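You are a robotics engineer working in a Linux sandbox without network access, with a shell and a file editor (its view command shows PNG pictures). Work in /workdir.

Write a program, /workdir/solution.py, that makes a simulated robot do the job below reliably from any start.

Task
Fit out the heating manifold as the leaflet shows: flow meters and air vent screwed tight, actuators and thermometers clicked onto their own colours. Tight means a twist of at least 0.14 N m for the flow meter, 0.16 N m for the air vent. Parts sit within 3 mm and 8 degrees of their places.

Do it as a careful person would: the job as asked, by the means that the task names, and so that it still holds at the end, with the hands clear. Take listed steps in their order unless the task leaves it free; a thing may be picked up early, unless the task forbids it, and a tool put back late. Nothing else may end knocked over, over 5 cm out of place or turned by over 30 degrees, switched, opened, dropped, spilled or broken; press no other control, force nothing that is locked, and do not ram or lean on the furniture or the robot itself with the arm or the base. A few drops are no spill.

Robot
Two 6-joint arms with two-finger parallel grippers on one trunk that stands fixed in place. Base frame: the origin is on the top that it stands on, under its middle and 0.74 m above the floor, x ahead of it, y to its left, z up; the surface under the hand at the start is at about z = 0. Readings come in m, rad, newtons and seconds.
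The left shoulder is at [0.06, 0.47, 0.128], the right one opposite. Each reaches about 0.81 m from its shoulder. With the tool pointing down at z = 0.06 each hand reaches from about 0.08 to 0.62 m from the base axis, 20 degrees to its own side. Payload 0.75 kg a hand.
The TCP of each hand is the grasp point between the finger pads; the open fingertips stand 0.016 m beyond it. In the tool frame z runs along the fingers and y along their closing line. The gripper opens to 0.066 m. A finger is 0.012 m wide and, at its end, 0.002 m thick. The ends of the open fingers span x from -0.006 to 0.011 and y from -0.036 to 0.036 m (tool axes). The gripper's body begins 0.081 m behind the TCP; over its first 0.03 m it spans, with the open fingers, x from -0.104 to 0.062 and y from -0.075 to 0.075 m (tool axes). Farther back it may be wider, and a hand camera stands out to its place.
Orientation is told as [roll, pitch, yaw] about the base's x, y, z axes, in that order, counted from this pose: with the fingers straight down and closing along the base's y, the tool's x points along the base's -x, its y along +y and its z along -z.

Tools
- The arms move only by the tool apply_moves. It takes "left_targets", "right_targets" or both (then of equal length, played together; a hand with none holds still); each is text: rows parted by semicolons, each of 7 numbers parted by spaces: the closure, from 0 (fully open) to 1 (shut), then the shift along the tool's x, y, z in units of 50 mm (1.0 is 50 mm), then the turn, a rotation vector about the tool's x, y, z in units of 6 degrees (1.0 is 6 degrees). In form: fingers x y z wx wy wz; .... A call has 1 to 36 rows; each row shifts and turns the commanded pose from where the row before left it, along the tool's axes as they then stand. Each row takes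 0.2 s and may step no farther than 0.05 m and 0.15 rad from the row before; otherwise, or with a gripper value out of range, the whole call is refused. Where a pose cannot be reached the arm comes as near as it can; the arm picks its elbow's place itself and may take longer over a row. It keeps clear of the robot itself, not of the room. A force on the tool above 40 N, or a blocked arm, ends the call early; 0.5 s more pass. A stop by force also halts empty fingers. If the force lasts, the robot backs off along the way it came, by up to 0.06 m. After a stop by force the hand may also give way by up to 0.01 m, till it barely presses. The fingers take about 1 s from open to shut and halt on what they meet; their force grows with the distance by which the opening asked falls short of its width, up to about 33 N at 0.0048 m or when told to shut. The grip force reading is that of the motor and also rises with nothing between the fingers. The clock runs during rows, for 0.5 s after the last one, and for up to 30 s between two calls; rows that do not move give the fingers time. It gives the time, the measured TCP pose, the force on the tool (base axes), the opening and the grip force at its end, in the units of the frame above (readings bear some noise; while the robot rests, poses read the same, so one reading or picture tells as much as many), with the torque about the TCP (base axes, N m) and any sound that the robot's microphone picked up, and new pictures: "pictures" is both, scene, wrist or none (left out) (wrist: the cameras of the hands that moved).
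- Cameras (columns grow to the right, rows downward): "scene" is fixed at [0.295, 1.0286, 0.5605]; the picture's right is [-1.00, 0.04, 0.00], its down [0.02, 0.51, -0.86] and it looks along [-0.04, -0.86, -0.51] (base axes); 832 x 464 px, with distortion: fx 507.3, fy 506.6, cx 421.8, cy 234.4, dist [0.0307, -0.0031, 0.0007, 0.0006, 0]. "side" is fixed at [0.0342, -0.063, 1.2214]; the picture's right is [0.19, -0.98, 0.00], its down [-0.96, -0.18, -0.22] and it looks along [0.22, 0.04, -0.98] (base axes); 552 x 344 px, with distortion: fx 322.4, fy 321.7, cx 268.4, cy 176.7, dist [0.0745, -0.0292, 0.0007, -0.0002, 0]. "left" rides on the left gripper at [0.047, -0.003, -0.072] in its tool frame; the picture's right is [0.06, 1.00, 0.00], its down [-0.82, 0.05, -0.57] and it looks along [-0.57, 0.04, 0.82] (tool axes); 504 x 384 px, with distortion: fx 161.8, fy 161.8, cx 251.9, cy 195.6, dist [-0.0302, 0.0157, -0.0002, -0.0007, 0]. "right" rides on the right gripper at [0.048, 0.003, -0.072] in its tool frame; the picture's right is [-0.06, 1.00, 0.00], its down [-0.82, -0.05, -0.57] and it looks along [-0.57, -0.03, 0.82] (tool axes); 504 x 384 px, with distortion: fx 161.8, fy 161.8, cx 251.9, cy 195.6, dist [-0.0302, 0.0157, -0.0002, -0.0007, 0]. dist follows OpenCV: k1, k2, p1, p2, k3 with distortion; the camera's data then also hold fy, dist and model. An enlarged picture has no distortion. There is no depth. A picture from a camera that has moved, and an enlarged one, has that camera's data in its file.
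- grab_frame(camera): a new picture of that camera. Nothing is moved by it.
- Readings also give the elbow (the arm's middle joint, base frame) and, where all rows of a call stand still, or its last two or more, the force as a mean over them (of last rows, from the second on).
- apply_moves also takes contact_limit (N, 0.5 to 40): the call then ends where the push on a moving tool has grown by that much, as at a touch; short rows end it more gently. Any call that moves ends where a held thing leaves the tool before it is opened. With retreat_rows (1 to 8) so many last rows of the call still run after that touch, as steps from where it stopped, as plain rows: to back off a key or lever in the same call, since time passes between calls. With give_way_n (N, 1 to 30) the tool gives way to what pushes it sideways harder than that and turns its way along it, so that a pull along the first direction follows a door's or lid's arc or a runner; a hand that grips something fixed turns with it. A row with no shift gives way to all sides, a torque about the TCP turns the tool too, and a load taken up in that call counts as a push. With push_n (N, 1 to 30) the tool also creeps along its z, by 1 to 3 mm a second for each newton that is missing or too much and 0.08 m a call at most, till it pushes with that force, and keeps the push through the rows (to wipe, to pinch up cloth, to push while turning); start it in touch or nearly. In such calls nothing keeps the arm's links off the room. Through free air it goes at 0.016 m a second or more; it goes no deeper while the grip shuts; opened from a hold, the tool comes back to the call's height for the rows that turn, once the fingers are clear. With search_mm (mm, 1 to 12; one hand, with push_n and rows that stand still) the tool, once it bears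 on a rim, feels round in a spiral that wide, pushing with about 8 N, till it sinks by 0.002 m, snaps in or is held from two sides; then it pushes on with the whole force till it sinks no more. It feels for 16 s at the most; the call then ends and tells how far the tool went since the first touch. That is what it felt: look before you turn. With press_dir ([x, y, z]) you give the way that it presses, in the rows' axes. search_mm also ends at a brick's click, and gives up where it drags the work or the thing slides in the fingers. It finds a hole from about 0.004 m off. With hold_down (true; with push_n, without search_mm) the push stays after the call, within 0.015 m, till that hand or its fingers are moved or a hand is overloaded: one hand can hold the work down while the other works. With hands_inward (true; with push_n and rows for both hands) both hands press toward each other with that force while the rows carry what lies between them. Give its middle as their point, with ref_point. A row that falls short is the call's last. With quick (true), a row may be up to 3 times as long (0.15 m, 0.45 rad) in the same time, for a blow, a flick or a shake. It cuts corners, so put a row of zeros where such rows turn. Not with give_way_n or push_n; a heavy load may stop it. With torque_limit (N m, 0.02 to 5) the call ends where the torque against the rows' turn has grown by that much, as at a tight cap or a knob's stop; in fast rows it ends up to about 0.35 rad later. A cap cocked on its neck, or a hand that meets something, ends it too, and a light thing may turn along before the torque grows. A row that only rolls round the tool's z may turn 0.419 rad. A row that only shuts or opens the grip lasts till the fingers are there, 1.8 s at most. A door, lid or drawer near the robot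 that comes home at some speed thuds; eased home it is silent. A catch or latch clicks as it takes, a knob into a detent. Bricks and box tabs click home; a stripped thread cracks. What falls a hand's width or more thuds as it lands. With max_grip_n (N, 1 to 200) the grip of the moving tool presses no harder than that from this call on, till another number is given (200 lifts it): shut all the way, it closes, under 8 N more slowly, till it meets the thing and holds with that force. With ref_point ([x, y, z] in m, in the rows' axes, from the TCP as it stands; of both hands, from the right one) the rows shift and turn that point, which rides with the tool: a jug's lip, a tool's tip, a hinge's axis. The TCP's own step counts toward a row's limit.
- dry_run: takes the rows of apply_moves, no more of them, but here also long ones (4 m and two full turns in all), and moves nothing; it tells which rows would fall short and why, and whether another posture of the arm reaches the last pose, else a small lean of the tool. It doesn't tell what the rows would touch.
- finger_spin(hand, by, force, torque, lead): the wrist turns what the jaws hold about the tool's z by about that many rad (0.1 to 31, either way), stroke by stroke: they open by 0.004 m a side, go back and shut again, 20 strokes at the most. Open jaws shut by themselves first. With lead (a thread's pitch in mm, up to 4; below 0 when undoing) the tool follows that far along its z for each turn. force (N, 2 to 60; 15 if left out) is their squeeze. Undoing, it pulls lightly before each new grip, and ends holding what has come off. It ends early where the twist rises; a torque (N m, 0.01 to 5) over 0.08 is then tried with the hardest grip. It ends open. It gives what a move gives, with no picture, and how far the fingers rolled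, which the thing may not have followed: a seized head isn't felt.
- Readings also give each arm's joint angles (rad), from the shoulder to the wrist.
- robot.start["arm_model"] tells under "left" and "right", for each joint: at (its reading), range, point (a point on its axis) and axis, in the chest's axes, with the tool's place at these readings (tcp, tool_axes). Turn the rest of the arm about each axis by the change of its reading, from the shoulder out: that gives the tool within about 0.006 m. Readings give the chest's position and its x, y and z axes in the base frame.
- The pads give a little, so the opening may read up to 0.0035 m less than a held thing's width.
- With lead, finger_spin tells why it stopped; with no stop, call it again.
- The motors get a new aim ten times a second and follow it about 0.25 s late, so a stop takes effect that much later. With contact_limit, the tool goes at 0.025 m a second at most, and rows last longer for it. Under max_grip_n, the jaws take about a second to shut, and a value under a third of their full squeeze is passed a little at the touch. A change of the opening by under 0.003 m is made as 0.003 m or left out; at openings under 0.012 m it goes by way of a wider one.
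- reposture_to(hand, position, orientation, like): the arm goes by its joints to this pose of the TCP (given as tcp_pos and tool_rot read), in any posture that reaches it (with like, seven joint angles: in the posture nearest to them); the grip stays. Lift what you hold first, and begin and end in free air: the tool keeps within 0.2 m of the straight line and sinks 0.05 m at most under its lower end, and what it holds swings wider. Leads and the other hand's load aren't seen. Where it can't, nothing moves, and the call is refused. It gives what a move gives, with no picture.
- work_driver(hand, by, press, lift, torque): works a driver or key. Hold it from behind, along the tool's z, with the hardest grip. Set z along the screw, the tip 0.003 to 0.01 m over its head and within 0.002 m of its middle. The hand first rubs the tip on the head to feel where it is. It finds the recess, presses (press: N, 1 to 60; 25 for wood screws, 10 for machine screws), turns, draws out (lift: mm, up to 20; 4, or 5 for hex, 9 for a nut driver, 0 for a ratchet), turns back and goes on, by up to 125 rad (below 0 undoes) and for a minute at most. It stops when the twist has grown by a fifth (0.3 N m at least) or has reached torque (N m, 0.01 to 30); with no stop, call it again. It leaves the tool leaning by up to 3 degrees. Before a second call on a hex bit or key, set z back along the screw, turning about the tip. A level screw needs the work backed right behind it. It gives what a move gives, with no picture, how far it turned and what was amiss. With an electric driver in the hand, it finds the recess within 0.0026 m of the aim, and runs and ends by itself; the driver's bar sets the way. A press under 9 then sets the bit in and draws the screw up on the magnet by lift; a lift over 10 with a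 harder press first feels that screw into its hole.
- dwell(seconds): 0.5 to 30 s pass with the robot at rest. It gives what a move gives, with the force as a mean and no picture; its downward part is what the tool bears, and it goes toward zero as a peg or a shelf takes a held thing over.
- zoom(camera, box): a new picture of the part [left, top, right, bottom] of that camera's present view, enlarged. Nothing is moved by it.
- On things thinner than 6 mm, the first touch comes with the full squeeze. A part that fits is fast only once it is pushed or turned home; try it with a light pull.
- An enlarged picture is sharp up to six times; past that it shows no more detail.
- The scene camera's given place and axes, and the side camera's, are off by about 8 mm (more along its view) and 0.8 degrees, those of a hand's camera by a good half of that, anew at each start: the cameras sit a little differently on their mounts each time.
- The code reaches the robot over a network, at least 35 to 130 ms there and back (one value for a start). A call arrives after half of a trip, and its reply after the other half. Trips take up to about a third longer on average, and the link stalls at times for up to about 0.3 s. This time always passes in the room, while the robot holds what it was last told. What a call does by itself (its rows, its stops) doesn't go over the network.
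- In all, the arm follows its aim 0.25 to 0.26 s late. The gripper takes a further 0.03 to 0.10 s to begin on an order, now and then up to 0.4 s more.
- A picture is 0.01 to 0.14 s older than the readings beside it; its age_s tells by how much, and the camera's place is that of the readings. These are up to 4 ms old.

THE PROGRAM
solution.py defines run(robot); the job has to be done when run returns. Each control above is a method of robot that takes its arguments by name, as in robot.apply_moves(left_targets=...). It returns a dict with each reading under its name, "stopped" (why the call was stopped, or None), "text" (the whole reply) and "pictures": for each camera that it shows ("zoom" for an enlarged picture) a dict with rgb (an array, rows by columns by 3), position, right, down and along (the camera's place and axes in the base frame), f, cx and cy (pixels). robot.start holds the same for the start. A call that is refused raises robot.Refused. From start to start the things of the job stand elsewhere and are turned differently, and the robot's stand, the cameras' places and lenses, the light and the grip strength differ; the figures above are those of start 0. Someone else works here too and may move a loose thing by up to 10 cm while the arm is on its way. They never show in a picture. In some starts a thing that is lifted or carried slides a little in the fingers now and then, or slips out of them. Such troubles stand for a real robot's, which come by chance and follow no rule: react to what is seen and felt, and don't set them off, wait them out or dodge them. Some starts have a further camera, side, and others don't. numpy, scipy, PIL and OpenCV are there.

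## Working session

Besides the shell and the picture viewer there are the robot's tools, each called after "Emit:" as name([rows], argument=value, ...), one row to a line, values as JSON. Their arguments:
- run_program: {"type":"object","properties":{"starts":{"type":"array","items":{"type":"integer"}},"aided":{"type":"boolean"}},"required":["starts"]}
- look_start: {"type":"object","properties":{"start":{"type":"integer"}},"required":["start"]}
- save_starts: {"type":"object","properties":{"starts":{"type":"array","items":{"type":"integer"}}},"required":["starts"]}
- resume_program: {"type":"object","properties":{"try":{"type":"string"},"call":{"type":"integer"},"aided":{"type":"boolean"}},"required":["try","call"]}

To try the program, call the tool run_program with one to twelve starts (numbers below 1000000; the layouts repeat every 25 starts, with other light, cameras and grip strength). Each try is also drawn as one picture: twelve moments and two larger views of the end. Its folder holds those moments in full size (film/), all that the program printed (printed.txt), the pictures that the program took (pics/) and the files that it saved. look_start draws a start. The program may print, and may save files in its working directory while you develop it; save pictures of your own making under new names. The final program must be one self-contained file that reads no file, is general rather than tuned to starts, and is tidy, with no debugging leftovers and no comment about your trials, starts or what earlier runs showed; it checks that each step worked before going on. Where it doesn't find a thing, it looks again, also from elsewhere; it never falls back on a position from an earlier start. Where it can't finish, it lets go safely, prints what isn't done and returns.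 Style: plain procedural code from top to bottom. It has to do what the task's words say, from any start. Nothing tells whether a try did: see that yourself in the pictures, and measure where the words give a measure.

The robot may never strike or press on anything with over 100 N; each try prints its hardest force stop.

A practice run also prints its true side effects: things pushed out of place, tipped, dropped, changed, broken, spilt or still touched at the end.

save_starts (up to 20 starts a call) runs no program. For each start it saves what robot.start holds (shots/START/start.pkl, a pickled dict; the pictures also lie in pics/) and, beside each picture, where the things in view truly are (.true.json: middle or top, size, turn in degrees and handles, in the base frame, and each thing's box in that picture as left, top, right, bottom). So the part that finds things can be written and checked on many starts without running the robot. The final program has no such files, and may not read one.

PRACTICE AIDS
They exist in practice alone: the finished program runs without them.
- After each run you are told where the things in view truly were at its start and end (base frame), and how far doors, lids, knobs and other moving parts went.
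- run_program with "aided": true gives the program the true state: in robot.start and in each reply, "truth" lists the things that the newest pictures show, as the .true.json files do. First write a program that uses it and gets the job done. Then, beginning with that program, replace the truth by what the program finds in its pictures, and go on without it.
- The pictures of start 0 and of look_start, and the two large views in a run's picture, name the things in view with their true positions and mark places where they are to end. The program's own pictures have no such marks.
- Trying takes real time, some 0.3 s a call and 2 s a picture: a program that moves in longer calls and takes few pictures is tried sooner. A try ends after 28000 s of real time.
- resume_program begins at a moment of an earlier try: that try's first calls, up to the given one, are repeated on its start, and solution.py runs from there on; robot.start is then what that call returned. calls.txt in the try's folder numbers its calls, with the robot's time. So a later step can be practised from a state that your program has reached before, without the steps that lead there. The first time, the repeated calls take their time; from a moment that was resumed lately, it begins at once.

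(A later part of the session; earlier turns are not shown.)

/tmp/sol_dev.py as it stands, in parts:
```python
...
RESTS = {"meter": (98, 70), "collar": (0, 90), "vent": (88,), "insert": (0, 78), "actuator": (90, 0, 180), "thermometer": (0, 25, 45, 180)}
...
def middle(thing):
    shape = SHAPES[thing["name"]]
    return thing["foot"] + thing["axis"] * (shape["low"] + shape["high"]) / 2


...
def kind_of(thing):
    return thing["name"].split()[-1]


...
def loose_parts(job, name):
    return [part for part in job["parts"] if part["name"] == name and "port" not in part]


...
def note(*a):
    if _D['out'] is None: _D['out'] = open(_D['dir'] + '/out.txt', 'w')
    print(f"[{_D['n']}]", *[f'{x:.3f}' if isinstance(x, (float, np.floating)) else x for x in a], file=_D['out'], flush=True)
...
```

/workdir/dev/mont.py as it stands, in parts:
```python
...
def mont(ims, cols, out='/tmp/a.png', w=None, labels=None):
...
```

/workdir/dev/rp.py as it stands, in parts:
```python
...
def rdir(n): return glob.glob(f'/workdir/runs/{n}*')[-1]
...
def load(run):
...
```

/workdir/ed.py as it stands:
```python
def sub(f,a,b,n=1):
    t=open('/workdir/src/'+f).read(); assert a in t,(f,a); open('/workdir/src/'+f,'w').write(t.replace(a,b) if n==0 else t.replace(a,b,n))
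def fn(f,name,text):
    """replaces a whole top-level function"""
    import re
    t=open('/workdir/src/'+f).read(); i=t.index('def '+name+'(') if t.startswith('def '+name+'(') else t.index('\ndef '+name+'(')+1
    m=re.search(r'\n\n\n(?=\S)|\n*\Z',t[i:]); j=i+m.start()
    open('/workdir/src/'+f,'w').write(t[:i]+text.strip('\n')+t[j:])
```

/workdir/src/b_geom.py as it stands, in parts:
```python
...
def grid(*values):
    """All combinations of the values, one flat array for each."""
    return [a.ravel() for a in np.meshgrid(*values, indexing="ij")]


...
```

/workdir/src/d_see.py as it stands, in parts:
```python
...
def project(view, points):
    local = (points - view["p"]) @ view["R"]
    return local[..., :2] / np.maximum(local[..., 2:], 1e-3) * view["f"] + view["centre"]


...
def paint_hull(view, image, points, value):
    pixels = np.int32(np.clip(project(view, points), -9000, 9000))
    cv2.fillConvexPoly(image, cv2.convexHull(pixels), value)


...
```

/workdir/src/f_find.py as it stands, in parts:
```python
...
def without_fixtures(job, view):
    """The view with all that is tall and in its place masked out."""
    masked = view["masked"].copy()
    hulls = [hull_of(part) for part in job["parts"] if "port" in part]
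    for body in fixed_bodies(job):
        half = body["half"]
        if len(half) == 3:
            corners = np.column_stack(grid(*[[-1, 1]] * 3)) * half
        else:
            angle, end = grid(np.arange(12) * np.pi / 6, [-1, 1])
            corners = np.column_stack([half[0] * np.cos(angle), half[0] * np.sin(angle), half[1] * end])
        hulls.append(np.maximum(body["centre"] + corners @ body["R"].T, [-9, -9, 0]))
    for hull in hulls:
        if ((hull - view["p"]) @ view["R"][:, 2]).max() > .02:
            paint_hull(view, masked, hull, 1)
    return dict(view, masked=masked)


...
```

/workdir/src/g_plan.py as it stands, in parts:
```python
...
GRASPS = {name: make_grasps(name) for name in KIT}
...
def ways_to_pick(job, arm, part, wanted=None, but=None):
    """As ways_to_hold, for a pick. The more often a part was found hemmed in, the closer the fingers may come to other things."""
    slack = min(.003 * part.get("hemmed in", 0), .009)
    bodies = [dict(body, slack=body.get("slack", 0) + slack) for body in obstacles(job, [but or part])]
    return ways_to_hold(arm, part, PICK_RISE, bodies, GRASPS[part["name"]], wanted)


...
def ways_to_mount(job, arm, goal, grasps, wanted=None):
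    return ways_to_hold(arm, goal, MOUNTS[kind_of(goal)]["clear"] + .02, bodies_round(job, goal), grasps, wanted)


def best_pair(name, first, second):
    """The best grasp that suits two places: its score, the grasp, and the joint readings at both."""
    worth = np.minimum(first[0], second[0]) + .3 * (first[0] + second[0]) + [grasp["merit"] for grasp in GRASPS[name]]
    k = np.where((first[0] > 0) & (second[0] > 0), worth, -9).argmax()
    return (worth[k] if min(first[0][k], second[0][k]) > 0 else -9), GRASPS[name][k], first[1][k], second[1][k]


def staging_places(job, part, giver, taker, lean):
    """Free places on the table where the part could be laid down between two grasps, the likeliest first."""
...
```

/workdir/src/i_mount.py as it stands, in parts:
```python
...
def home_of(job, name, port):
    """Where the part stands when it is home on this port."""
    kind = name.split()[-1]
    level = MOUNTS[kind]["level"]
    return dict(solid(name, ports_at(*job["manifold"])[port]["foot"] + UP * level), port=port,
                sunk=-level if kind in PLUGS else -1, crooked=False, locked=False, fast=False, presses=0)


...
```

```bash
cd /workdir; cat src/d_see.py; grep -n "def leaflet_body" -A16 src/b_geom.py; grep -n "def fixed_bodies" -A32 src/b_geom.py; cat dev/rp.py | head -70
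```

```text
# ---------------------------------------------------------------- seeing

def project(view, points):
    local = (points - view["p"]) @ view["R"]
    return local[..., :2] / np.maximum(local[..., 2:], 1e-3) * view["f"] + view["centre"]


def look(arm, points, margin):
    """An enlarged picture of the hand camera that shows these points and a margin round them."""
    lens = arm["lens"]
    p, R = camera_pose(arm)
    pixels = project(dict(lens, p=p, R=R), np.vstack([points + margin * side for side in (*R.T[:2], *-R.T[:2])]))
    low, high = (np.clip(corner, 0, lens["size"]) for corner in (pixels.min(0), pixels.max(0)))
    size = lens["size"] * max(((high - low) / lens["size"]).max(), .2)
    corner = np.clip((low + high - size) / 2, 0, lens["size"] - size)
    reply = arm["robot"].zoom(camera=arm["side"], box=[int(value) for value in (*corner, *(corner + size))])
    arm["clicks"] += clicked(reply)
    picture = reply["pictures"]["zoom"]
    rgb = picture["rgb"]
    p, R = camera_pose(arm)
    view = dict(p=p, R=R, f=picture["f"], centre=np.array([picture["cx"], picture["cy"]]), rgb=rgb, q=arm["q"],
                lab=cv2.cvtColor(cv2.GaussianBlur(np.float32(rgb) / 255, (0, 0), .9), cv2.COLOR_RGB2Lab))
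    p, R = tool_pose(arm)
    view["masked"] = np.zeros(rgb.shape[:2], np.uint8)
    for heights in ([.0165, 0, -.035], [-.035, -.052, -.062]):
        for finger in finger_points(arm["gap"] - .001, heights):
            paint_hull(view, view["masked"], p + finger @ R.T, 1)
    view["masked"] = cv2.dilate(view["masked"], np.ones((5, 5), np.uint8))
    keep_view(arm, view)  #dbg
    return view


def paint_hull(view, image, points, value):
    pixels = np.int32(np.clip(project(view, points), -9000, 9000))
    cv2.fillConvexPoly(image, cv2.convexHull(pixels), value)


def sample(image, pixels):
    """The image's values at these pixels, read between the pixels' centres."""
    pixels = np.float32(pixels)
    return cv2.remap(image, pixels[..., 0], pixels[..., 1], cv2.INTER_LINEAR, borderMode=cv2.BORDER_REPLICATE)


def hidden(shape, points, eye):
    """Which points the shape hides from the eye, all in the shape's axes."""
    rays = unit(eye - points)
    centre = UP * (shape["low"] + shape["high"]) / 2
    nearest = ((centre - points) * rays).sum(1)
    half = np.sqrt(np.maximum(shape["radius"] ** 2 + (shape["high"] - centre[2]) ** 2 - norm(centre - points) ** 2 + nearest ** 2, 0))
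    probes = points[:, None] + (np.maximum(nearest + half, 0)[:, None] * np.linspace(0, 1, 36) ** 1.3)[..., None] * rays[:, None]
    rows = np.clip(((probes[..., 2] - shape["low"]) * 4000 + 4.5).astype(int), 0, len(shape["opaque"]) - 1)
    columns = np.minimum((np.hypot(probes[..., 0], probes[..., 1]) * 4000 + .5).astype(int), 99)
    return shape["opaque"][rows, columns].any(1)


def outline(shape, eye, spacing):
    """The edges that the eye sees, in the shape's axes: rows of point, direction, and whether it is a thin line."""
    off_axis, bearing = np.hypot(eye[0], eye[1]), np.arctan2(eye[1], eye[0])
    looks, normals, rows = shape["looks"], shape["normals"], []

    def ring_angles(r):
        count = max(8, int(2 * np.pi * r / spacing))
        return (np.arange(count) + .5) * 2 * np.pi / count

    def add(r, z, angles, around, outward, upward, thin=0):
        c, s = np.cos(angles + bearing), np.sin(angles + bearing)
        rows.append(np.column_stack(np.broadcast_arrays(r * c, r * s, z, outward * c - around * s, outward * s + around * c, upward, thin)))

    for i, (r, z) in enumerate(shape["corners"]):
        if r > 0 and looks[i] and looks[i - 1]:
            angles = ring_angles(r)
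            before, after = (n[0] * (off_axis * np.cos(angles) - r) + n[1] * (eye[2] - z) > 0 for n in (normals[i - 1], normals[i]))
            sharp = looks[i] != looks[i - 1] or normals[i] @ normals[i - 1] < .5
            convex = normals[i - 1] @ shape["steps"][i] < 0
            add(r, z, angles[(before & after & sharp) | ((before ^ after) & convex)], 1, 0, 0)
        step = shape["steps"][i]
        if normals[i, 0] > .2 and looks[i] and norm(step) > .0012:
            cosine = (r - normals[i, 1] * (eye[2] - z) / normals[i, 0]) / max(off_axis, 1e-6)
            count = max(1, int(norm(step) / spacing))
            shares = (np.arange(count) + .5) / count
            for sign in (1, -1) if abs(cosine) < 1 else ():
                add(r + shares * step[0], z + shares * step[1], sign * np.arccos(cosine), 0, *unit(step))
    for r, z in shape["lines"]:
        add(r, z, ring_angles(r), 1, 0, 0, 1)
    rows = np.vstack(rows)
    return rows[~hidden(shape, rows[:, :3], eye)]


def in_sight(view, thing):
    pixel, depth = project(view, middle(thing)), (middle(thing) - view["p"]) @ view["R"][:, 2]
    return depth > .03 and (abs(pixel - np.array(view["rgb"].shape[1::-1]) / 2) < np.array(view["rgb"].shape[1::-1]) / 2 + .03 * view["f"] / depth).all()


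def depth_map(view, things):
    """How far the nearest of the things is at each pixel; the fingers hide all."""
    depths = np.full(view["masked"].shape, 9, np.float32)
    for thing in sorted(things, key=lambda thing: -norm(middle(thing) - view["p"])):
        if in_sight(view, thing):
            paint_hull(view, depths, hull_of(thing), float(norm(middle(thing) - view["p"])))
    return np.where(view["masked"], np.float32(0), depths)


def edges_of(view, things, depths):
    """The visible edges of the things: points, directions, thin-line marks, and whose they are."""
    found = [np.zeros((0, 8))]
    for index, thing in enumerate(things):
        if in_sight(view, thing):
            R, distance = frame_of(thing["axis"]), norm(middle(thing) - view["p"])
            rows = outline(SHAPES[thing["name"]], (view["p"] - thing["foot"]) @ R, max(.0007, 4 * distance / view["f"]))
            rows = rows[rows[:, 2] >= thing.get("sunk", -1)]
            points = thing["foot"] + rows[:, :3] @ R.T
            pixels = np.round(project(view, points)).astype(int)
            seen = (pixels > 3).all(1) & (pixels < np.subtract(depths.shape[::-1], 4)).all(1)
            seen[seen] = depths[pixels[seen, 1], pixels[seen, 0]] > distance - .006
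            found.append(np.column_stack([points, rows[:, 3:6] @ R.T, rows[:, 6], np.full(len(rows), index)])[seen])
    found = np.vstack(found)
    return found[:, :3], found[:, 3:6], found[:, 6] > 0, found[:, 7].astype(int)


def match_edges(view, points, directions, thin, reach):
    """For each expected edge its normal in the picture, how far along it the true edge lies, and how clear that is."""
    pixels = project(view, points)
    along = unit(project(view, points + directions * 1e-4) - pixels)
    normals = along[:, ::-1] * [-1, 1]
    offsets = np.arange(-int(2.5 * reach) - 4, int(2.5 * reach) + 5)
    across = sum(sample(view["lab"], (pixels + side * along)[:, None] + offsets[:, None] * normals[:, None]) for side in (-1.5, 0, 1.5)) / 3
    light = across[..., 0]
    ridge = np.minimum(light[:, 4:], light[:, :-4]) / 2 + (light[:, 4:] + light[:, :-4]) / 4 - light[:, 2:-2]
    contrast = np.where(thin[:, None], np.maximum(ridge, 0) * 1.5, norm(across[:, 3:-1] - across[:, 1:-3]))
    before, here, after = contrast[:, :-2], contrast[:, 1:-1], contrast[:, 2:]
    merit = ((here >= before) & (here > after)) * here / (here + 12) * np.exp(-.5 * (offsets[3:-3] / reach) ** 2)
    best = np.arange(len(points)), merit.argmax(1)
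    before, here, after = before[best], here[best], after[best]
    misses = offsets[3:-3][best[1]] + np.clip(.5 * (before - after) / np.minimum(before - 2 * here + after, -1e-6), -.5, .5)
    return normals, misses, (merit[best] > 0) * here ** 2 / (here ** 2 + 25)


def fit(view, things, pivot, spread, reach, others=(), axes=np.eye(3), rounds=9):
    """Shifts the things, and turns them about the pivot, till their outlines meet the picture's edges.

    spread tells how far they may be off: shifts along and turns about the axes. Returns the moved things, the motion,
    its information matrix, the number of edge points, and the share of them that is met: closely, roughly, and by the
    weakest thing.
    """
    scale = np.kron(np.eye(2), axes) / np.array(spread)
    prior, motion = scale @ scale.T, np.zeros(6)
    result = dict(things=things, motion=motion, information=prior, quality=0., roughly=0., points=0, seen=0, weakest=0.)
    around = depth_map(view, others)
    for k in range(rounds):
        R = turn(motion[3:])
        now = [moved(thing, pivot + motion[:3] - R @ pivot, R) for thing in things]
        points, directions, thin, owners = edges_of(view, now, np.minimum(around, depth_map(view, now)) if len(now) > 1 else around)
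        if len(points) < 12:
            return dict(result, quality=0., roughly=0.)
        local = (points - view["p"]) @ view["R"]
        width = max(1.3, reach * view["f"] / np.median(local[:, 2]) * .65 ** k)
        normals, misses, clear = match_edges(view, points, directions, thin, width)
        slope = np.column_stack([normals, -(normals * local[:, :2]).sum(1) / local[:, 2]]) * view["f"] / local[:, 2:] @ view["R"].T
        J = np.hstack([slope, np.cross(points - pivot - motion[:3], slope)])
        weights = clear / (1 + (misses / (.6 * width)) ** 2) / width ** 2
        information = J.T @ (J * weights[:, None])
        motion = motion + np.linalg.solve(information + prior, J.T @ (misses * weights) - prior @ motion)
        R = turn(motion[3:])
        met, near = clear * (abs(misses) < 1.3), clear * (abs(misses) < np.maximum(1.3, .0005 * view["f"] / local[:, 2]))
        result = dict(things=[moved(thing, pivot + motion[:3] - R @ pivot, R) for thing in things], motion=motion,
                      information=information, quality=met.mean(), roughly=near.mean(), points=len(points),
                      seen=(np.bincount(owners) > 8).sum(), weakest=((np.bincount(owners, met) + 4) / (np.bincount(owners) + 4)).min())
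    return result


def tones_of(job, view):
    """The picture's colours as log ratios, counted from the table's wood."""
    light = np.log(np.float32(cv2.GaussianBlur(view["rgb"], (0, 0), .6)) + 12)
    tones = np.stack([light[..., 0] - light[..., 1], light[..., 1] - light[..., 2], light[..., 1]], -1)
    some = tones[::4, ::4].reshape(-1, 3)
    wood = some[(some[:, 0] > .05) & (some[:, 0] < .5) & (some[:, 1] > .17) & (some[:, 1] < .7) & (some[:, 2] > 4.3)]
    if len(wood) > 1000:
        job["wood"] = np.median(wood, 0)
    return tones - np.float32(job["wood"])


def likeness(tones):
    """For each look, from -1 to 1, how much each colour is like it rather than like wood."""
    odds = {look: sum(np.exp(-.5 * (((tones - np.float32(tone[:3])) / np.float32(tone[3:])) ** 2).sum(-1)) for tone in kinds)
            for look, kinds in TONES.items()}
    wood = odds.pop("wood") * 3 + .02
    alike = {look: np.float32(2 * value / (value + wood) - 1) for look, value in odds.items()}
    return dict(alike, wood=np.float32(2 * (wood - .02) / (wood + np.max(list(odds.values()), 0)) - 1))


CELL = .002


def plan_view(job, view, centre, half, level):
    """The picture laid flat on a level plane round the centre, as maps of likeness. Unseen cells are zero."""
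    count = 2 * int(half / CELL) + 1
    steps = (np.arange(2 * count) - count + .5) * CELL / 2
    points = np.stack([*np.meshgrid(centre[0] + steps, centre[1] + steps), np.full((2 * count,) * 2, level)], -1)
    pixels = project(view, points)
    seen = (pixels > 0).all(-1) & (pixels < view["rgb"].shape[1::-1]).all(-1) & (unit(view["p"] - points)[..., 2] > .5)
    seen &= sample(view["masked"], pixels) == 0

    def shrink(image):
        return cv2.resize(np.float32(image), (count, count), interpolation=cv2.INTER_AREA)

    seen, tones = shrink(seen) > .99, sample(tones_of(job, view), pixels)
    maps = {look: shrink(value) * seen for look, value in likeness(tones).items()}
    return dict(maps=maps, light=shrink(tones[..., 2]) * seen, seen=seen, corner=centre[:2] - count // 2 * CELL, level=level, eye=view["p"])


def viewpoints(job, arm, target, distance, steep=.6):
    """Clear joint readings from which the hand camera looks at the target, past the fingers and from above."""
    lean, bearing, roll = grid([0, .3, .6, .9], np.arange(8) * np.pi / 4, np.arange(12) * np.pi / 6)
    R = (about(2, bearing) @ about(1, lean) @ about(2, roll - bearing) @ TOOL_DOWN)[(lean > 0) | (bearing == 0)]
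    sight = unit(np.array([-.2, 0, 1]))
    R = R[(R @ sight)[:, 2] < -np.cos(steep)]
    q = joints_for(arm, target - R @ (arm["mount"][0] + sight * distance), R)
    q = q[joint_margin(q) > .03]
    return q[clearance(arm, q, hand_balls(FULL_GAP, arm["held"]), obstacles(job)) > .025]


def effort(arm, q):
    """How far the arm has to move to these joint readings."""
    return (abs(q - arm["q"]) * [1, 1, 1, .5, .5, .3]).sum(-1)


def view_from_above(job, arm, target, distance, margin, tried):
    """Takes a picture of the target from a place with a free line of sight, unlike the places already tried."""
    q = np.vstack([viewpoints(job, arm, target, distance * share, .85) for share in (1, 1.25)])
    if not len(q):
        return None
    eyes = camera_pose(arm, q)[0]
    rays = target + unit(eyes - target)[:, None] * np.arange(.03, .15, .015)[:, None]
    free = np.min([distance_to(body, rays).min(1) for body in fixed_bodies(job) if body["centre"][2] > .03], 0)
    cost = .25 * effort(arm, q) + 2 * angle_between(eyes - target, UP) + 4 * norm(eyes - target) - 60 * np.minimum(free, .015)
    cost += sum(1.5 * np.exp(-(norm(eyes - eye) / .08) ** 2) for eye in tried)
    tried.append(eyes[cost.argmin()])
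    take_turn(job, arm)
    travel(job, arm, q[cost.argmin()])
    return look(arm, target, margin)


def nearer_arm(job, point):
    return job["arms"][int(point[1] < 0)]


250:def leaflet_body(foot, heading, half_width):
251-    """The board that leans back from this foot, with the stand behind it."""
252-    R = about(2, heading) @ about(1, .58)
253-    return box(foot + R @ [.1, 0, .155], [.1, half_width, .155], R)
254-
255-
256-def fixed_bodies(job):
257-    """The robot's own stand, the leaflet and the manifold."""
258-    bodies = [drum(np.zeros(3), UP, .056, 0, .09), drum(np.zeros(3), UP, .035, 0, .2), job["leaflet"]]
259-    for shoulder in SHOULDERS.values():
260-        foot = shoulder * [1, 1, 0]
261-        bodies += [drum(foot, UP, .11, 0, .022), drum(foot, UP, .065, 0, .17), box(foot + [-.13, 0, .03], [.08, .06, .035])]
262-    if job["manifold"]:
263-        p, R = job["manifold"]
264-        for x in (-.055, .055):
265-            bodies.append(box(p + R @ [x, 0, -.054], [.019, .18, .038], R))
266-        for y in (-.11, .11):
256:def fixed_bodies(job):
257-    """The robot's own stand, the leaflet and the manifold."""
258-    bodies = [drum(np.zeros(3), UP, .056, 0, .09), drum(np.zeros(3), UP, .035, 0, .2), job["leaflet"]]
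259-    for shoulder in SHOULDERS.values():
260-        foot = shoulder * [1, 1, 0]
261-        bodies += [drum(foot, UP, .11, 0, .022), drum(foot, UP, .065, 0, .17), box(foot + [-.13, 0, .03], [.08, .06, .035])]
262-    if job["manifold"]:
263-        p, R = job["manifold"]
264-        for x in (-.055, .055):
265-            bodies.append(box(p + R @ [x, 0, -.054], [.019, .18, .038], R))
266-        for y in (-.11, .11):
267-            bodies.append(box(p + R @ [0, y, -.089], [.095, .01, .004], R))
268-        bodies += drums_of(ports_at(p, R))
269-    return bodies
270-
271-
272-def obstacles(job, but=()):
273-    """All that the arm has to keep clear of. Until the table is surveyed, anything may lie on it."""
274-    parts = [part for part in job["parts"] if not any(part is other for other in but)]
275-    guards = [drum(shoulder * [1, 1, 0], UP, .102, 0, .15) for shoulder in SHOULDERS.values()]
276-    unknown = [] if job["surveyed"] else [box([.3, 0, 0], [.5, .9, .095])]
277-    return fixed_bodies(job) + job["racks"] + guards + drums_of(parts) + unknown
278-
279-
import sys, glob, pickle; sys.path[:0]=['/workdir/dev']
from mont import mont
_t=''.join(open(f).read() for f in sorted(glob.glob('/workdir/src/*.py')))
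if 'def run(' not in _t: _t+='\ndef run(robot): pass\n'
open('/tmp/sol_dev.py','w').write(_t+open('/workdir/dev/spy.py').read())
exec(compile(open('/tmp/sol_dev.py').read(),'/tmp/sol_dev.py','exec'))
_D['dir']='/tmp/rp'; _os.makedirs('/tmp/rp',exist_ok=True); D=_D
def stream(path):
    f=open(path,'rb')
    while True:
        try: yield pickle.load(f)
        except EOFError: return
def rdir(n): return glob.glob(f'/workdir/runs/{n}*')[-1]
def dec(p): return dict(p,rgb=cv2.imdecode(p['rgb'],1)) if p['rgb'].ndim<3 else p
def load(run):
    run=rdir(run); calls=list(stream(run+'/calls.pkl')); views={v['n']:v for v in stream(run+'/views.pkl')}
    class R0: start=calls[0][2]
    def view(n,errors=None):
        v=views[n]; arm=make_arm(R0,v['side']) if 'pictures' in R0.start and v['side'] in R0.start['pictures'] else dict(pickle.load(open(glob.glob(run+'/job_*.pkl')[0],'rb'))['arms'][v['side']=='right'])
        arm.update(q=v['q'],gap=v['gap'],errors=v['errors'] if errors is None else errors[v['side']],held=v['held'])
        class R1:
            def zoom(**k): return dict(pictures=dict(zoom=dec(calls[n][2]['pictures']['zoom'])))
        arm['robot']=R1; D['n']=n; return arm,look(arm,np.zeros(3),.1)
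    return calls,views,view
class Replay:
    """feeds logged replies to the program, whatever it asks"""
    def __init__(s,run): s.calls=list(stream(rdir(run)+'/calls.pkl')); s.start=s.calls[0][2]; s.Refused=ValueError; D['n']=0
    def __getattr__(s,name):
        def call(**k):
            D['n']+=1; nm,kk,r=s.calls[D['n']]; assert nm==name,(D['n'],nm,name)
            return dict(r,pictures={c:dec(p) for c,p in r['pictures'].items()})
        return call
def keep_view(arm,view): view['n']=D['n']
def dbg(pattern,cols=3,w=600,run=None):
    fs=sorted(sum([glob.glob((rdir(run) if run else '/tmp/rp')+'/dbg/'+p) for p in pattern.split()],[])); mont(fs,cols,w=w,labels=[f.split('/')[-1][:-4] for f in fs])
import time, os
def dataset(r):
    calls,views,view=load(r); job=pickle.load(open(rdir(r)+'/job_cal2.pkl','rb')); err={a['side']:a['errors'] for a in job['arms']}
    ns=[int(l.split()[-1]) for l in open(rdir(r)+'/out.txt') if 'survey' in l]
    job['furniture']=[]
    return job,calls,lambda n: view(n,err),ns,views
def ortho(view,o,u,v,w,h,res=.001):
    a,b=np.meshgrid(np.arange(w)*res,np.arange(h)*res); P=np.array(o)+a[...,None]*np.array(u)+b[...,None]*np.array(v)
    px=np.float32(project(view,P)); return cv2.remap(view['rgb'][...,::-1].copy(),px[...,0],px[...,1],cv2.INTER_CUBIC)
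SETS=['011_start6']+['012_start%d'%k for k in (1,2,3,5,7)]
```

```bash
cd /workdir; cat > /tmp/e.py <<'E'
from ed import *
fn('d_see.py','paint_hull','''def paint_hull(view, image, points, value):
    """Paints the convex body round these points, as far as it lies in front of the camera."""
    depths = (points - view["p"]) @ view["R"][:, 2] - .01
    ahead, behind = grid(np.flatnonzero(depths > 0), np.flatnonzero(depths <= 0))
    cuts = points[ahead] + (points[behind] - points[ahead]) * (depths[ahead] / (depths[ahead] - depths[behind]))[:, None]
    if (depths > 0).any():
        cv2.fillConvexPoly(image, cv2.convexHull(np.int32(project(view, np.vstack([points[depths > 0], cuts])))), value)
''')
sub('f_find.py','''        if ((hull - view["p"]) @ view["R"][:, 2]).max() > .02:
            paint_hull(view, masked, hull, 1)
''','''        paint_hull(view, masked, hull, 1)
''')
E
PYTHONPATH=dev python3 /tmp/e.py; grep -n "def grid" -A4 src/b_geom.py
cat > /tmp/t.py <<'E'
fs=[]
for run,n,j in [('032_start10',421,418),('032_start4',675,673),('032_start12',645,None),('032_start9',700,None),('032_start8',560,None),('032_start26',341,None)]:
    calls,views,view=load(run)
    js=sorted(int(f.split('_')[-1][:-4]) for f in glob.glob(rdir(run)+'/job_[0-9]*.pkl'))
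    j=max(k for k in js if k<n)
    job=pickle.load(open(rdir(run)+f'/job_{j}.pkl','rb'))
    arm,v=view(n); t=time.time(); m=without_fixtures(job,v)['masked']; print(run,time.time()-t,m.mean())
    im=v['rgb'][...,::-1].copy(); im[m>0]=im[m>0]*.6+np.array([0,0,100]); cv2.imwrite(f'/tmp/m{len(fs)}.png',im); fs.append(f'/tmp/m{len(fs)}.png')
mont(fs,3,w=500)
E
./rx /tmp/t.py
```

```text
60:def grid(*values):
61-    """All combinations of the values, one flat array for each."""
62-    return [a.ravel() for a in np.meshgrid(*values, indexing="ij")]
63-
64-
032_start10 0.003614664077758789 1.0
032_start4 0.00395512580871582 1.0
032_start12 0.004010677337646484 0.9665340461685109
032_start9 0.004530191421508789 0.2165806705623938
032_start8 0.005767822265625 0.44034149778275106
032_start26 0.0032258033752441406 0.44602967383646236Traceback (most recent call last):
  File "/tmp/e.py", line 1, in <module>
    from ed import *
ModuleNotFoundError: No module named 'ed'
```

View /tmp/a.png

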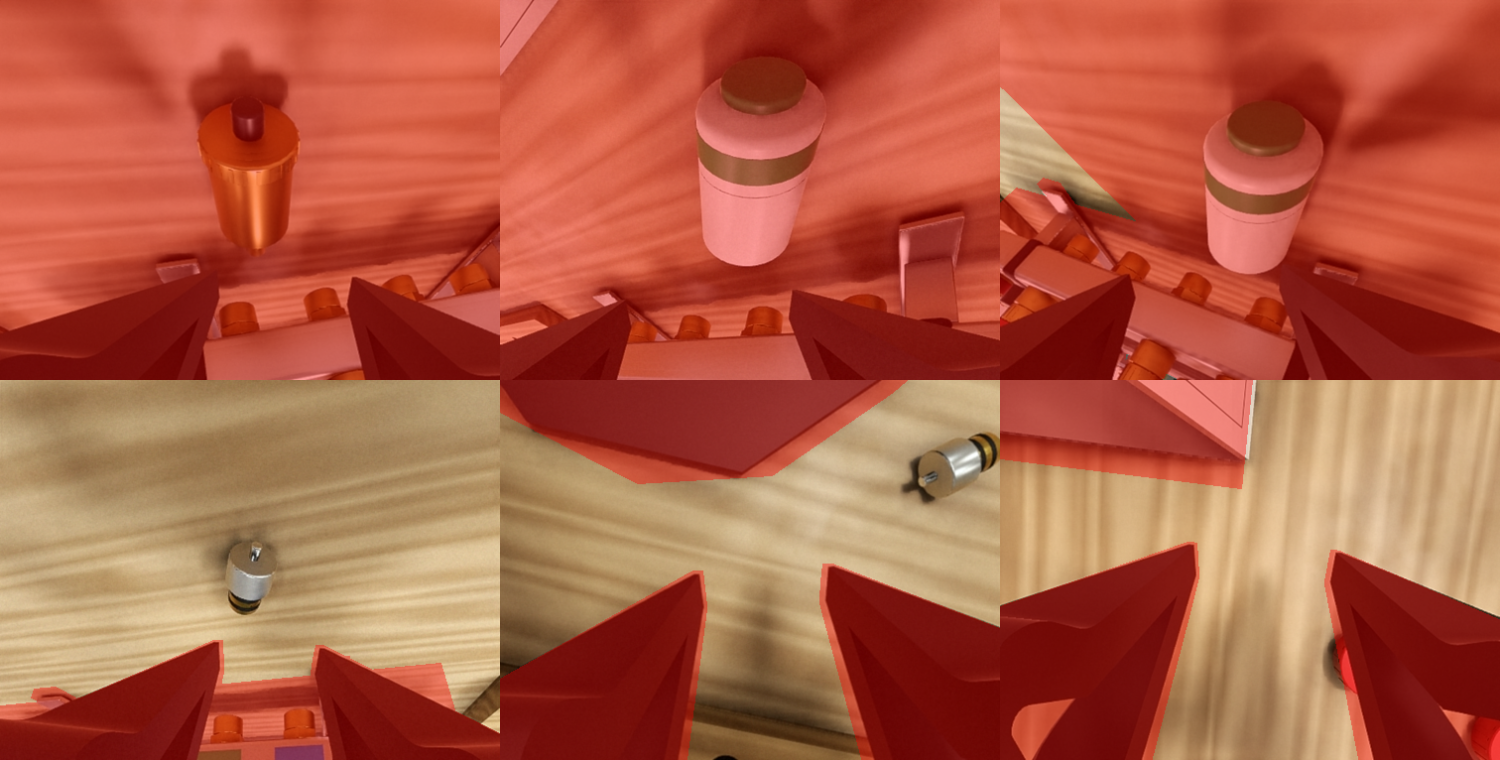

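```bash
cd /workdir; ls; PYTHONPATH=. python3 /tmp/e.py; ./rx /tmp/t.py;  X="settle|push|saved" ./lg 032_start9 696 712 200
```

```text
dev
ed.py
lg
pics
py
runs
rx
shots
sm
solution.py
src
start0
032_start10 0.004396915435791016 0.31293257076546893
032_start4 0.005236387252807617 0.3155849807285839
032_start12 0.005078554153442383 0.33728086534875046
032_start9 0.005332469940185547 0.2165806705623938
032_start8 0.004598855972290039 0.44034149778275106
032_start26 0.005671262741088867 0.44602967383646236
[696] home 0.714 239 0.833 [0.02 0.43 0.02 -0.71 0.34 1.53]
[696] inspect valve insert 0.741 121 [0.53 0.3 -0.03] [0.01 -0.52] 0.798
[696] ===== valve insert 7 t 1326.600 
[696] plan valve insert [1.95 -9. ] mount [1.65 1.69] pick [1.72 1.72]
[696] -> 1.947 left [142.79 83.89 9.76] direct 0.019 [-13.87 0. 23.18] 52.500
[700] again green actuator -1.000 [0. 0. 0. 0. 0.] [0. 0. 0.]
[700] again blue thermometer -1.000 [0. 0. 0. 0. 0.] [0. 0. 0.]
[700] again valve insert 0.394 [0.53 141. -0.13 0. 0.76] [0.38 -0.96 1.01]
[700] ===== valve insert 7 t 1336.600 the part is not seen where it was
[703] again blue thermometer -1.000 [0. 0. 0. 0. 0.] [0. 0. 0.]
[703] found valve insert 0.821 [0.66 66. 0.45 0. 0.5 ] [144.76 83.03 9.65] [-0.89 0.42 0.15]
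[703] ===== valve insert 7 t 1343.900 
[703] plan valve insert [1.95 -9. ] mount [1.65 1.69] pick [1.72 1.72]
[703] -> 1.951 left [144.76 83.03 9.65] direct 0.019 [-13.87 0. 23.18] 52.500
[705] again valve insert 0.494 [0.53 145. 0.02 0. 0.78] [-2.09 0.38 1.66]
[705] ===== valve insert 7 t 1350.200 the part is not seen where it was
[706] ===== valve insert 7 t 1353.300 
[706] plan valve insert [1.55 -9.4 ] mount [1.65 1.69] pick [1.72 1.72]
[706] -> 1.551 left [144.76 83.03 9.65] direct 0.019 [-13.87 0. 23.18] 52.500
[708] again valve insert 0.545 [0.48 138. 0.21 0. 0.73] [1.39 0.45 0.44]
[708] ===== valve insert 7 t 1356.300 the part is not seen where it was
[709] ===== valve insert 7 t 1359.400 
[709] plan valve insert [1.15 -9.8 ] mount [1.65 1.69] pick [1.72 1.72]
[709] -> 1.715 left [144.76 83.03 9.65] staging 0.019 [19.32 0. 21. ] -60.000
[711] again valve insert 1.100 [0.7 172. 0.74 0. 0.63] [0.39 -0.76 -0.86]
```

View /tmp/a.png

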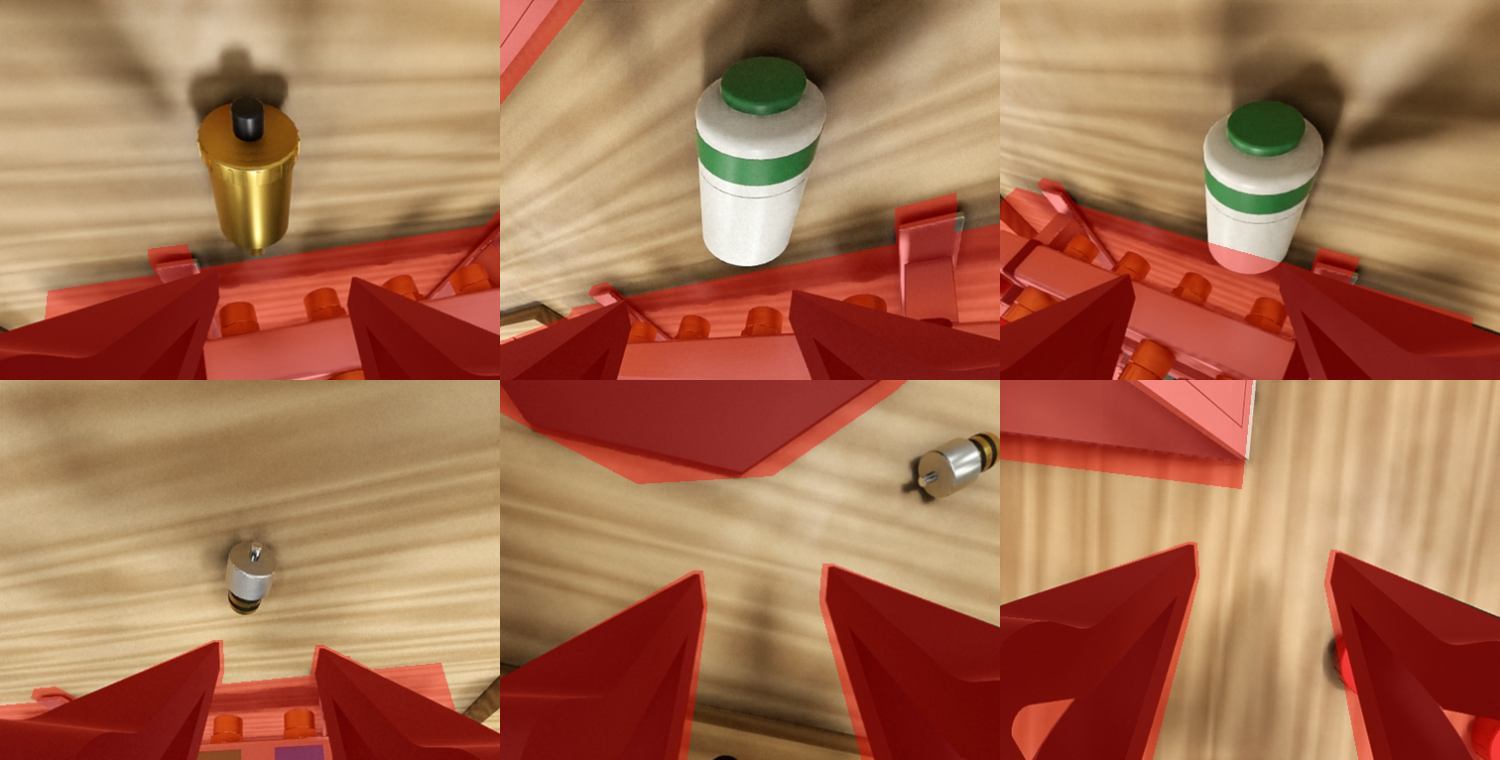

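```bash
cd /workdir; X="settle|push|saved|again (gre|blu|red|yel|ora)" ./lg 032_start8 556 604 200; sed -n 95,249p src/b_geom.py
```

```text
[556] home 0.549 404 0.654 [-0.24 -0.57 -0.05 -0.5 1.1 -2.69]
[556] inspect valve insert 0.719 144 [-0.7 -0.13 1.45] [0.34 -0.32] 0.795
[556] ===== valve insert 5 t 1042.500 
[558] home 0.568 258 0.775 [-0.92 -0.41 0.04 -0.58 -0.97 -0.18]
[558] inspect valve insert 0.688 134 [-0.26 -0. 0.6 ] [0.14 -0.63] 0.783
[558] ===== valve insert 6 t 1044.400 
[558] plan valve insert [-9. 2.25 -9. 2.05] mount [1.6 1.69] pick [-1. 2. -1. 1.56]
[558] -> 2.250 right [195.22 -416.34 16.06] direct 0.019 [-5.65 0. 29.48] 22.500
[560] again valve insert -0.606 [0.06 78. -0.96 0. 0.8 ] [2.64 -1.68 -0.05]
[560] ===== valve insert 6 t 1050.200 the part is not seen where it was
[563] again valve insert 0.877 [0.62 47. 0.67 0. 0.49] [0.9 0.91 -0.09]
[563] found valve insert 0.383 [0.54 44. -0.01 0. 0.22] [145.29 -353.82 15.55] [-0.04 0.01 1. ]
[565] again valve insert 0.806 [0.62 54. 0.52 0. 0.5 ] [0.2 -0.64 0.04]
[565] found valve insert 0.657 [0.66 62. 0.19 0. 0.61] [138.33 -346.38 9.73] [0.59 -0.78 0.2 ]
[565] ===== valve insert 6 t 1057.600 
[565] plan valve insert [-9. 2.05 -9. -9. ] mount [1.6 1.69] pick [-1. 1.51 -1. 1.22]
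[565] -> 2.046 right [110.92 -584.6 15.8 ] direct 0.019 [-8. 0. 28.32] 30.000
[567] again valve insert 1.246 [0.89 45. 0.84 0. 0.46] [0.82 0.7 1.54]
[570] gripped 17.400 33.100 [-8.09 -0.14 27.7 ] [0.5 -0. -0.86] [-8. 0. 28.32]
[574] held 0.742 0.852 84 [-0.05 0.23 -1.06] [0.01 -1.79 0.01]
[574] home 0.855 87 0.919 [-1.26 -0.05 -0.02 -0.16 -0.52 0. ]
[577] above 0.3,0.3,17.5 t0.3 Fz1
[590] home 0.709 366 0.770 [-0.92 -0.04 -0.01 -0.32 0.21 -0.75]
[590] inspect valve insert 0.902 91 [0.15 0.54 2.53] [0.16 0.34] 0.913
[590] ===== valve insert 6 t 1104.900 
[592] home 0.579 245 0.740 [-0.85 0.13 0.03 -0.78 -0.74 0.37]
[592] inspect valve insert 0.651 126 [0.26 0.51 0.51] [-0.08 -0.27] 0.714
[592] ===== valve insert 7 t 1108.400 
[592] plan valve insert [-9. -9.] mount [1.59 1.69] pick [-1. 1.22]
[594] again valve insert 0.826 [0.67 110. 0.38 0. 0.71] [0.15 0.22 -0.52]
[594] ===== valve insert 7 t 1112.100 no grasp brings the valve insert to its place
[595] ===== valve insert 7 t 1114.800 
[595] plan valve insert [-9. -9.] mount [1.59 1.69] pick [-1. 1.28]
[597] again valve insert 0.790 [0.65 108. 0.35 0. 0.57] [0.1 -0.02 -0.38]
[597] ===== valve insert 7 t 1118.100 no grasp brings the valve insert to its place
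[598] ===== valve insert 7 t 1120.800 
[598] plan valve insert [-9. -9.] mount [1.59 1.69] pick [-1. 1.19]
[600] again valve insert 0.700 [0.74 100. 0.06 0. 0.74] [-0.91 0.34 0.26]
[600] ===== valve insert 7 t 1124.700 no grasp brings the valve insert to its place
[601] ===== valve insert 7 t 1127.200 
[601] plan valve insert [-9. -9.] mount [1.59 1.69] pick [-1. 1.33]
[603] again valve insert 1.077 [0.76 108. 0.64 0. 0.7 ] [0.53 -0.93 0.29]
[603] ===== valve insert 7 t 1131.700 no grasp brings the valve insert to its place
[604] ===== valve insert 7 t 1133.700 
[604] plan valve insert [-9. -9.] mount [1.59 1.69] pick [-1. 1.29]
                skin=[np.array(column) for column in zip(*skin)],
                hull=np.array([[r * np.cos(a), r * np.sin(a), z] for r, z in hull for a in np.arange(12) * np.pi / 6]))


SHAPES = {name: make_shape(name) for name in PROFILES}


def solid(name, foot, axis=UP):
    """A thing of this name whose profile starts at foot and runs along axis."""
    return dict(name=name, foot=np.array(foot, float), axis=np.array(axis, float))


def middle(thing):
    shape = SHAPES[thing["name"]]
    return thing["foot"] + thing["axis"] * (shape["low"] + shape["high"]) / 2


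def moved(thing, p, R):
    """The thing as it lies in the outer axes, where its own axes lie at p, R."""
    return dict(thing, foot=p + R @ thing["foot"], axis=R @ thing["axis"])


def raised(thing, height):
    return dict(thing, foot=thing["foot"] + UP * height)


def seen_from(thing, p, R):
    """The thing as it lies in the axes p, R."""
    return moved(thing, -R.T @ p, R.T)


def kind_of(thing):
    return thing["name"].split()[-1]


def resting(name, lean, heading, spot):
    """The part on the table with its middle over the spot."""
    shape, axis = SHAPES[name], about(2, heading) @ about(1, lean) @ UP
    return solid(name, [*(spot[:2] - axis[:2] * shape["high"] / 2), (shape["corners"] @ [np.sin(lean), -np.cos(lean)]).max()], axis)


def hull_of(thing):
    return thing["foot"] + SHAPES[thing["name"]]["hull"] @ frame_of(thing["axis"]).T


def ports_at(p, R):
    return [moved(solid(name, [x / 1000, y / 1000, 0]), p, R) for name, x, y in PORTS]


# ---------------------------------------------------------------- the arm's model

def forward(q):
    """Elbow, wrist and TCP from the shoulder, and the tool's axes, at these joint angles."""
    waist = about(2, q[..., 0])
    forearm = waist @ about(1, q[..., 1] + q[..., 2])
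    R = forearm @ about(2, q[..., 3]) @ about(1, q[..., 4]) @ about(2, q[..., 5])
    elbow = (waist @ about(1, q[..., 1] + UPPER_BEND))[..., 2] * UPPER_ARM
    wrist = elbow + forearm[..., 2] * FOREARM
    return elbow, wrist, wrist + R[..., 2] * HAND_LENGTH, R


def inverse(p, R):
    """The joint angles for a TCP given from the shoulder; NaN where it is out of reach."""
    wrist = p - R[..., 2] * HAND_LENGTH
    waist = np.arctan2(wrist[..., 1], wrist[..., 0])
    cosine = (norm(wrist) ** 2 - UPPER_ARM ** 2 - FOREARM ** 2) / (2 * UPPER_ARM * FOREARM)
    bend = np.arccos(np.where(abs(cosine) < 1, cosine, np.nan))
    upper = np.arctan2(norm(wrist[..., :2]), wrist[..., 2]) - np.arctan2(FOREARM * np.sin(bend), UPPER_ARM + FOREARM * np.cos(bend))
    M = back(about(2, waist) @ about(1, upper + bend)) @ R
    return np.stack([waist, upper - UPPER_BEND, bend + UPPER_BEND, np.arctan2(M[..., 1, 2], M[..., 0, 2]),
                     np.arccos(np.clip(M[..., 2, 2], -1, 1)), np.arctan2(M[..., 2, 1], -M[..., 2, 0])], -1)


def tool_pose(arm, q=None, errors=None):
    """Where the tool truly is when the joints read q."""
    errors = arm["errors"] if errors is None else errors
    p, R = forward((arm["q"] if q is None else q) + errors[:6])[2:]
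    base = turn(errors[15:])
    return SHOULDERS[arm["side"]] + errors[12:15] + p @ base.T, base @ R


def camera_pose(arm, q=None, errors=None):
    errors = arm["errors"] if errors is None else errors
    p, R = tool_pose(arm, q, errors)
    return p + apply(R, arm["mount"][0] + errors[6:9]), R @ turn(errors[9:12]) @ arm["mount"][1]


def joints_for(arm, p, R):
    """The joint readings at which the tool truly is at p, R."""
    errors = arm["errors"]
    base = turn(errors[15:])
    return inverse((p - SHOULDERS[arm["side"]] - errors[12:15]) @ base, base.T @ R) - errors[:6]


def joint_margin(q):
    """How far the joints are from their limits; below zero where they are out of range."""
    margins = np.minimum(q - JOINT_LOW, JOINT_HIGH - q)
    return np.nan_to_num(np.minimum(margins.min(-1), q[..., 2] - UPPER_BEND - .25), nan=-1)


# ---------------------------------------------------------------- keeping clear

def box(centre, half, R=np.eye(3)):
    return dict(centre=np.array(centre, float), half=np.array(half, float), R=R)


def drum(foot, axis, radius, low, high):
    return dict(centre=foot + axis * (low + high) / 2, half=np.array([radius, (high - low) / 2]), R=frame_of(axis))


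def drums_of(things):
    return [drum(thing["foot"], thing["axis"], *size) for thing in things for size in SHAPES[thing["name"]]["drums"]]


def distance_to(body, points):
    local = abs((points - body["centre"]) @ body["R"])
    if len(body["half"]) == 2:
        local = np.stack([np.hypot(local[..., 0], local[..., 1]), local[..., 2]], -1)
    local -= body["half"]
    return norm(np.maximum(local, 0)) + np.minimum(local.max(-1), 0)


def finger_points(gap, heights):
    """Points round both fingers at these heights along the tool: finger, point, xyz."""
    points = []
    for z in heights:
        x0, x1, y0, y1 = (np.interp(-z, -FINGER[:, 0], FINGER[:, k]) for k in range(1, 5))
        points += [[x, gap / 2 + y, z] for x in np.linspace(x0, x1, 3 if z > -.01 else 4) for y in (y0, y1)]
    return np.array([points, np.multiply(points, [1, -1, 1])])


def hand_balls(gap, held=None):
    """Balls (x, y, z, radius) in tool axes that stand for the hand and what it holds."""
    points = finger_points(gap, [.0155, .008, 0, -.011, -.023, -.036, -.052]).reshape(-1, 3)
    if held:
        points = np.vstack([points, hull_of(held)[::2]])
    return np.vstack([np.column_stack([points, np.zeros(len(points))]), HAND_BALLS])


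def clearance(arm, q, balls, bodies, enough=.03):
    """For each row of joint readings, how far arm and hand stay from the table and the bodies."""
    p, R = tool_pose(arm, q)
    elbow, wrist = (SHOULDERS[arm["side"]] + point for point in forward(q)[:2])
    forearm = elbow[:, None] + (wrist - elbow)[:, None] * np.linspace(0, .85, 6)[:, None]
    points = np.concatenate([p[:, None] + balls[:, :3] @ back(R), forearm], 1)
    radii = np.append(balls[:, 3], np.full(6, .04))
    least = np.minimum((points[..., 2] - radii).min(1) + .004, enough)
    for body in bodies:
        near = distance_to(body, p - R[..., 2] * .06) < .13 + enough
        near |= distance_to(body, forearm).min(1) < .1
        if near.any():
            least[near] = np.minimum(least[near], (distance_to(body, points[near]) - radii).min(1) + body.get("slack", 0))
    return least
```

```bash
cd /workdir; cat > /tmp/e.py <<'E'
from ed import *
fn('g_plan.py','plan_carry','''def plan_staging(job, picks, mounts, lean, worth_now):
    """Plans to lay a part down at this lean for a better grasp, till one is good enough. A place that leads nowhere yet is a last resort."""
    plans = []
    for part, giver, pick in sorted(picks, key=lambda entry: -entry[2][0].max())[:3]:
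        for taker in sorted(job["arms"], key=lambda arm: -mounts[arm["side"]][0].max()):
            mount = mounts[taker["side"]]
            for place in staging_places(job, part, giver, taker, lean) if min(pick[0].max(), mount[0].max()) > 0 else ():
                if max([worth_now] + [plan[0] for plan in plans]) > 1.3:
                    return plans
                worth, *way = best_pair(part["name"], pick, ways_to_pick(job, giver, place, pick[0] > 0, part))
                if worth > -9:
                    onward = best_pair(part["name"], ways_to_pick(job, taker, place, mount[0] > 0, part), mount)[0]
                    plans.append((min(worth + .5, max(onward, .1 * worth - 3)) - .7, giver, part, place, *way))
    return plans


def plan_carry(job, parts, goal):
    """Chooses one of the parts, an arm and a grasp to bring it to the goal, or else to a better place on the table."""
    name, plans = goal["name"], []
    mounts = {arm["side"]: ways_to_mount(job, arm, goal, GRASPS[name]) for arm in job["arms"]}
    picks = [(part, arm, ways_to_pick(job, arm, part)) for part in parts for arm in job["arms"]]
    for part, arm, pick in picks:
        worth, *way = best_pair(name, pick, mounts[arm["side"]])
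        plans.append((worth - .4 * part.get("failures", 0), arm, part, goal, *way))
    note("plan", name, np.array([plan[0] for plan in plans]), "mount", np.array([m[0].max() for m in mounts.values()]), "pick", np.array([p[2][0].max() for p in picks]))  #dbg
    for lean in np.radians(RESTS[kind_of(goal)]):
        plans += plan_staging(job, picks, mounts, lean, max(plan[0] for plan in plans))
        if max(plan[0] for plan in plans) > -2.5:
            break
    worth, *plan = max(plans, key=lambda plan: plan[0])
    if worth < -5:
        return None
    note("   ->", worth, plan[0]["side"], middle(plan[1]) * 1000, "staging" if plan[2] is not goal else "direct", plan[3]["width"], plan[3]["foot"] * 1000, np.degrees(np.arctan2(plan[3]["axis"][0], -plan[3]["axis"][2])), plan[2]["axis"], plan[2]["foot"] * 1000)  #dbg
    return plan
''')
E
PYTHONPATH=. python3 /tmp/e.py
cat > /tmp/t.py <<'E'
job=pickle.load(open(rdir('032_start8')+'/job_592.pkl','rb'))
t=time.time(); ps=loose_parts(job,'valve insert'); print([(middle(p),p['axis']) for p in ps])
plan=plan_carry(job,ps,home_of(job,'valve insert',7)); print(time.time()-t)
job=pickle.load(open(rdir('032_start4')+'/job_279.pkl','rb'))
t=time.time(); ps=loose_parts(job,'flow meter'); print([(middle(p),p['axis']) for p in ps])
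plan=plan_carry(job,ps,home_of(job,'flow meter',3)); print(time.time()-t)
E
./rx /tmp/t.py; cat /tmp/rp/out.txt | tail -4; python3 - <<'E'
import json,glob
for f in sorted(glob.glob('/workdir/shots/*/pics/*scene.true.json'))[:4]:
    d=json.load(open(f)); d=d if isinstance(d,list) else d.get('things',d)
    for t in d:
        if 'thermo' in str(t.get('name')): print({k:v for k,v in t.items() if k!='box'})
E
```

```text
[(array([ 0.14, -0.35,  0.01]), array([ 0.59, -0.78,  0.2 ]))]
2.908320426940918
[(array([0.43, 0.37, 0.01]), array([-0.27, -0.96, -0.12]))]
1.462505578994751
[0] plan valve insert [-9. -9.] mount [1.59 1.69] pick [-1.    1.22]
[0]    -> 1.098 right [ 138.33 -346.38    9.73] staging 0.019 [24.8  0.   8. ] -97.500 [ 0.39 -0.9   0.21] [133.86 -45.76   6.47]
[0] plan flow meter [-9. -9.] mount [2. 2.] pick [-1. -1.]
```

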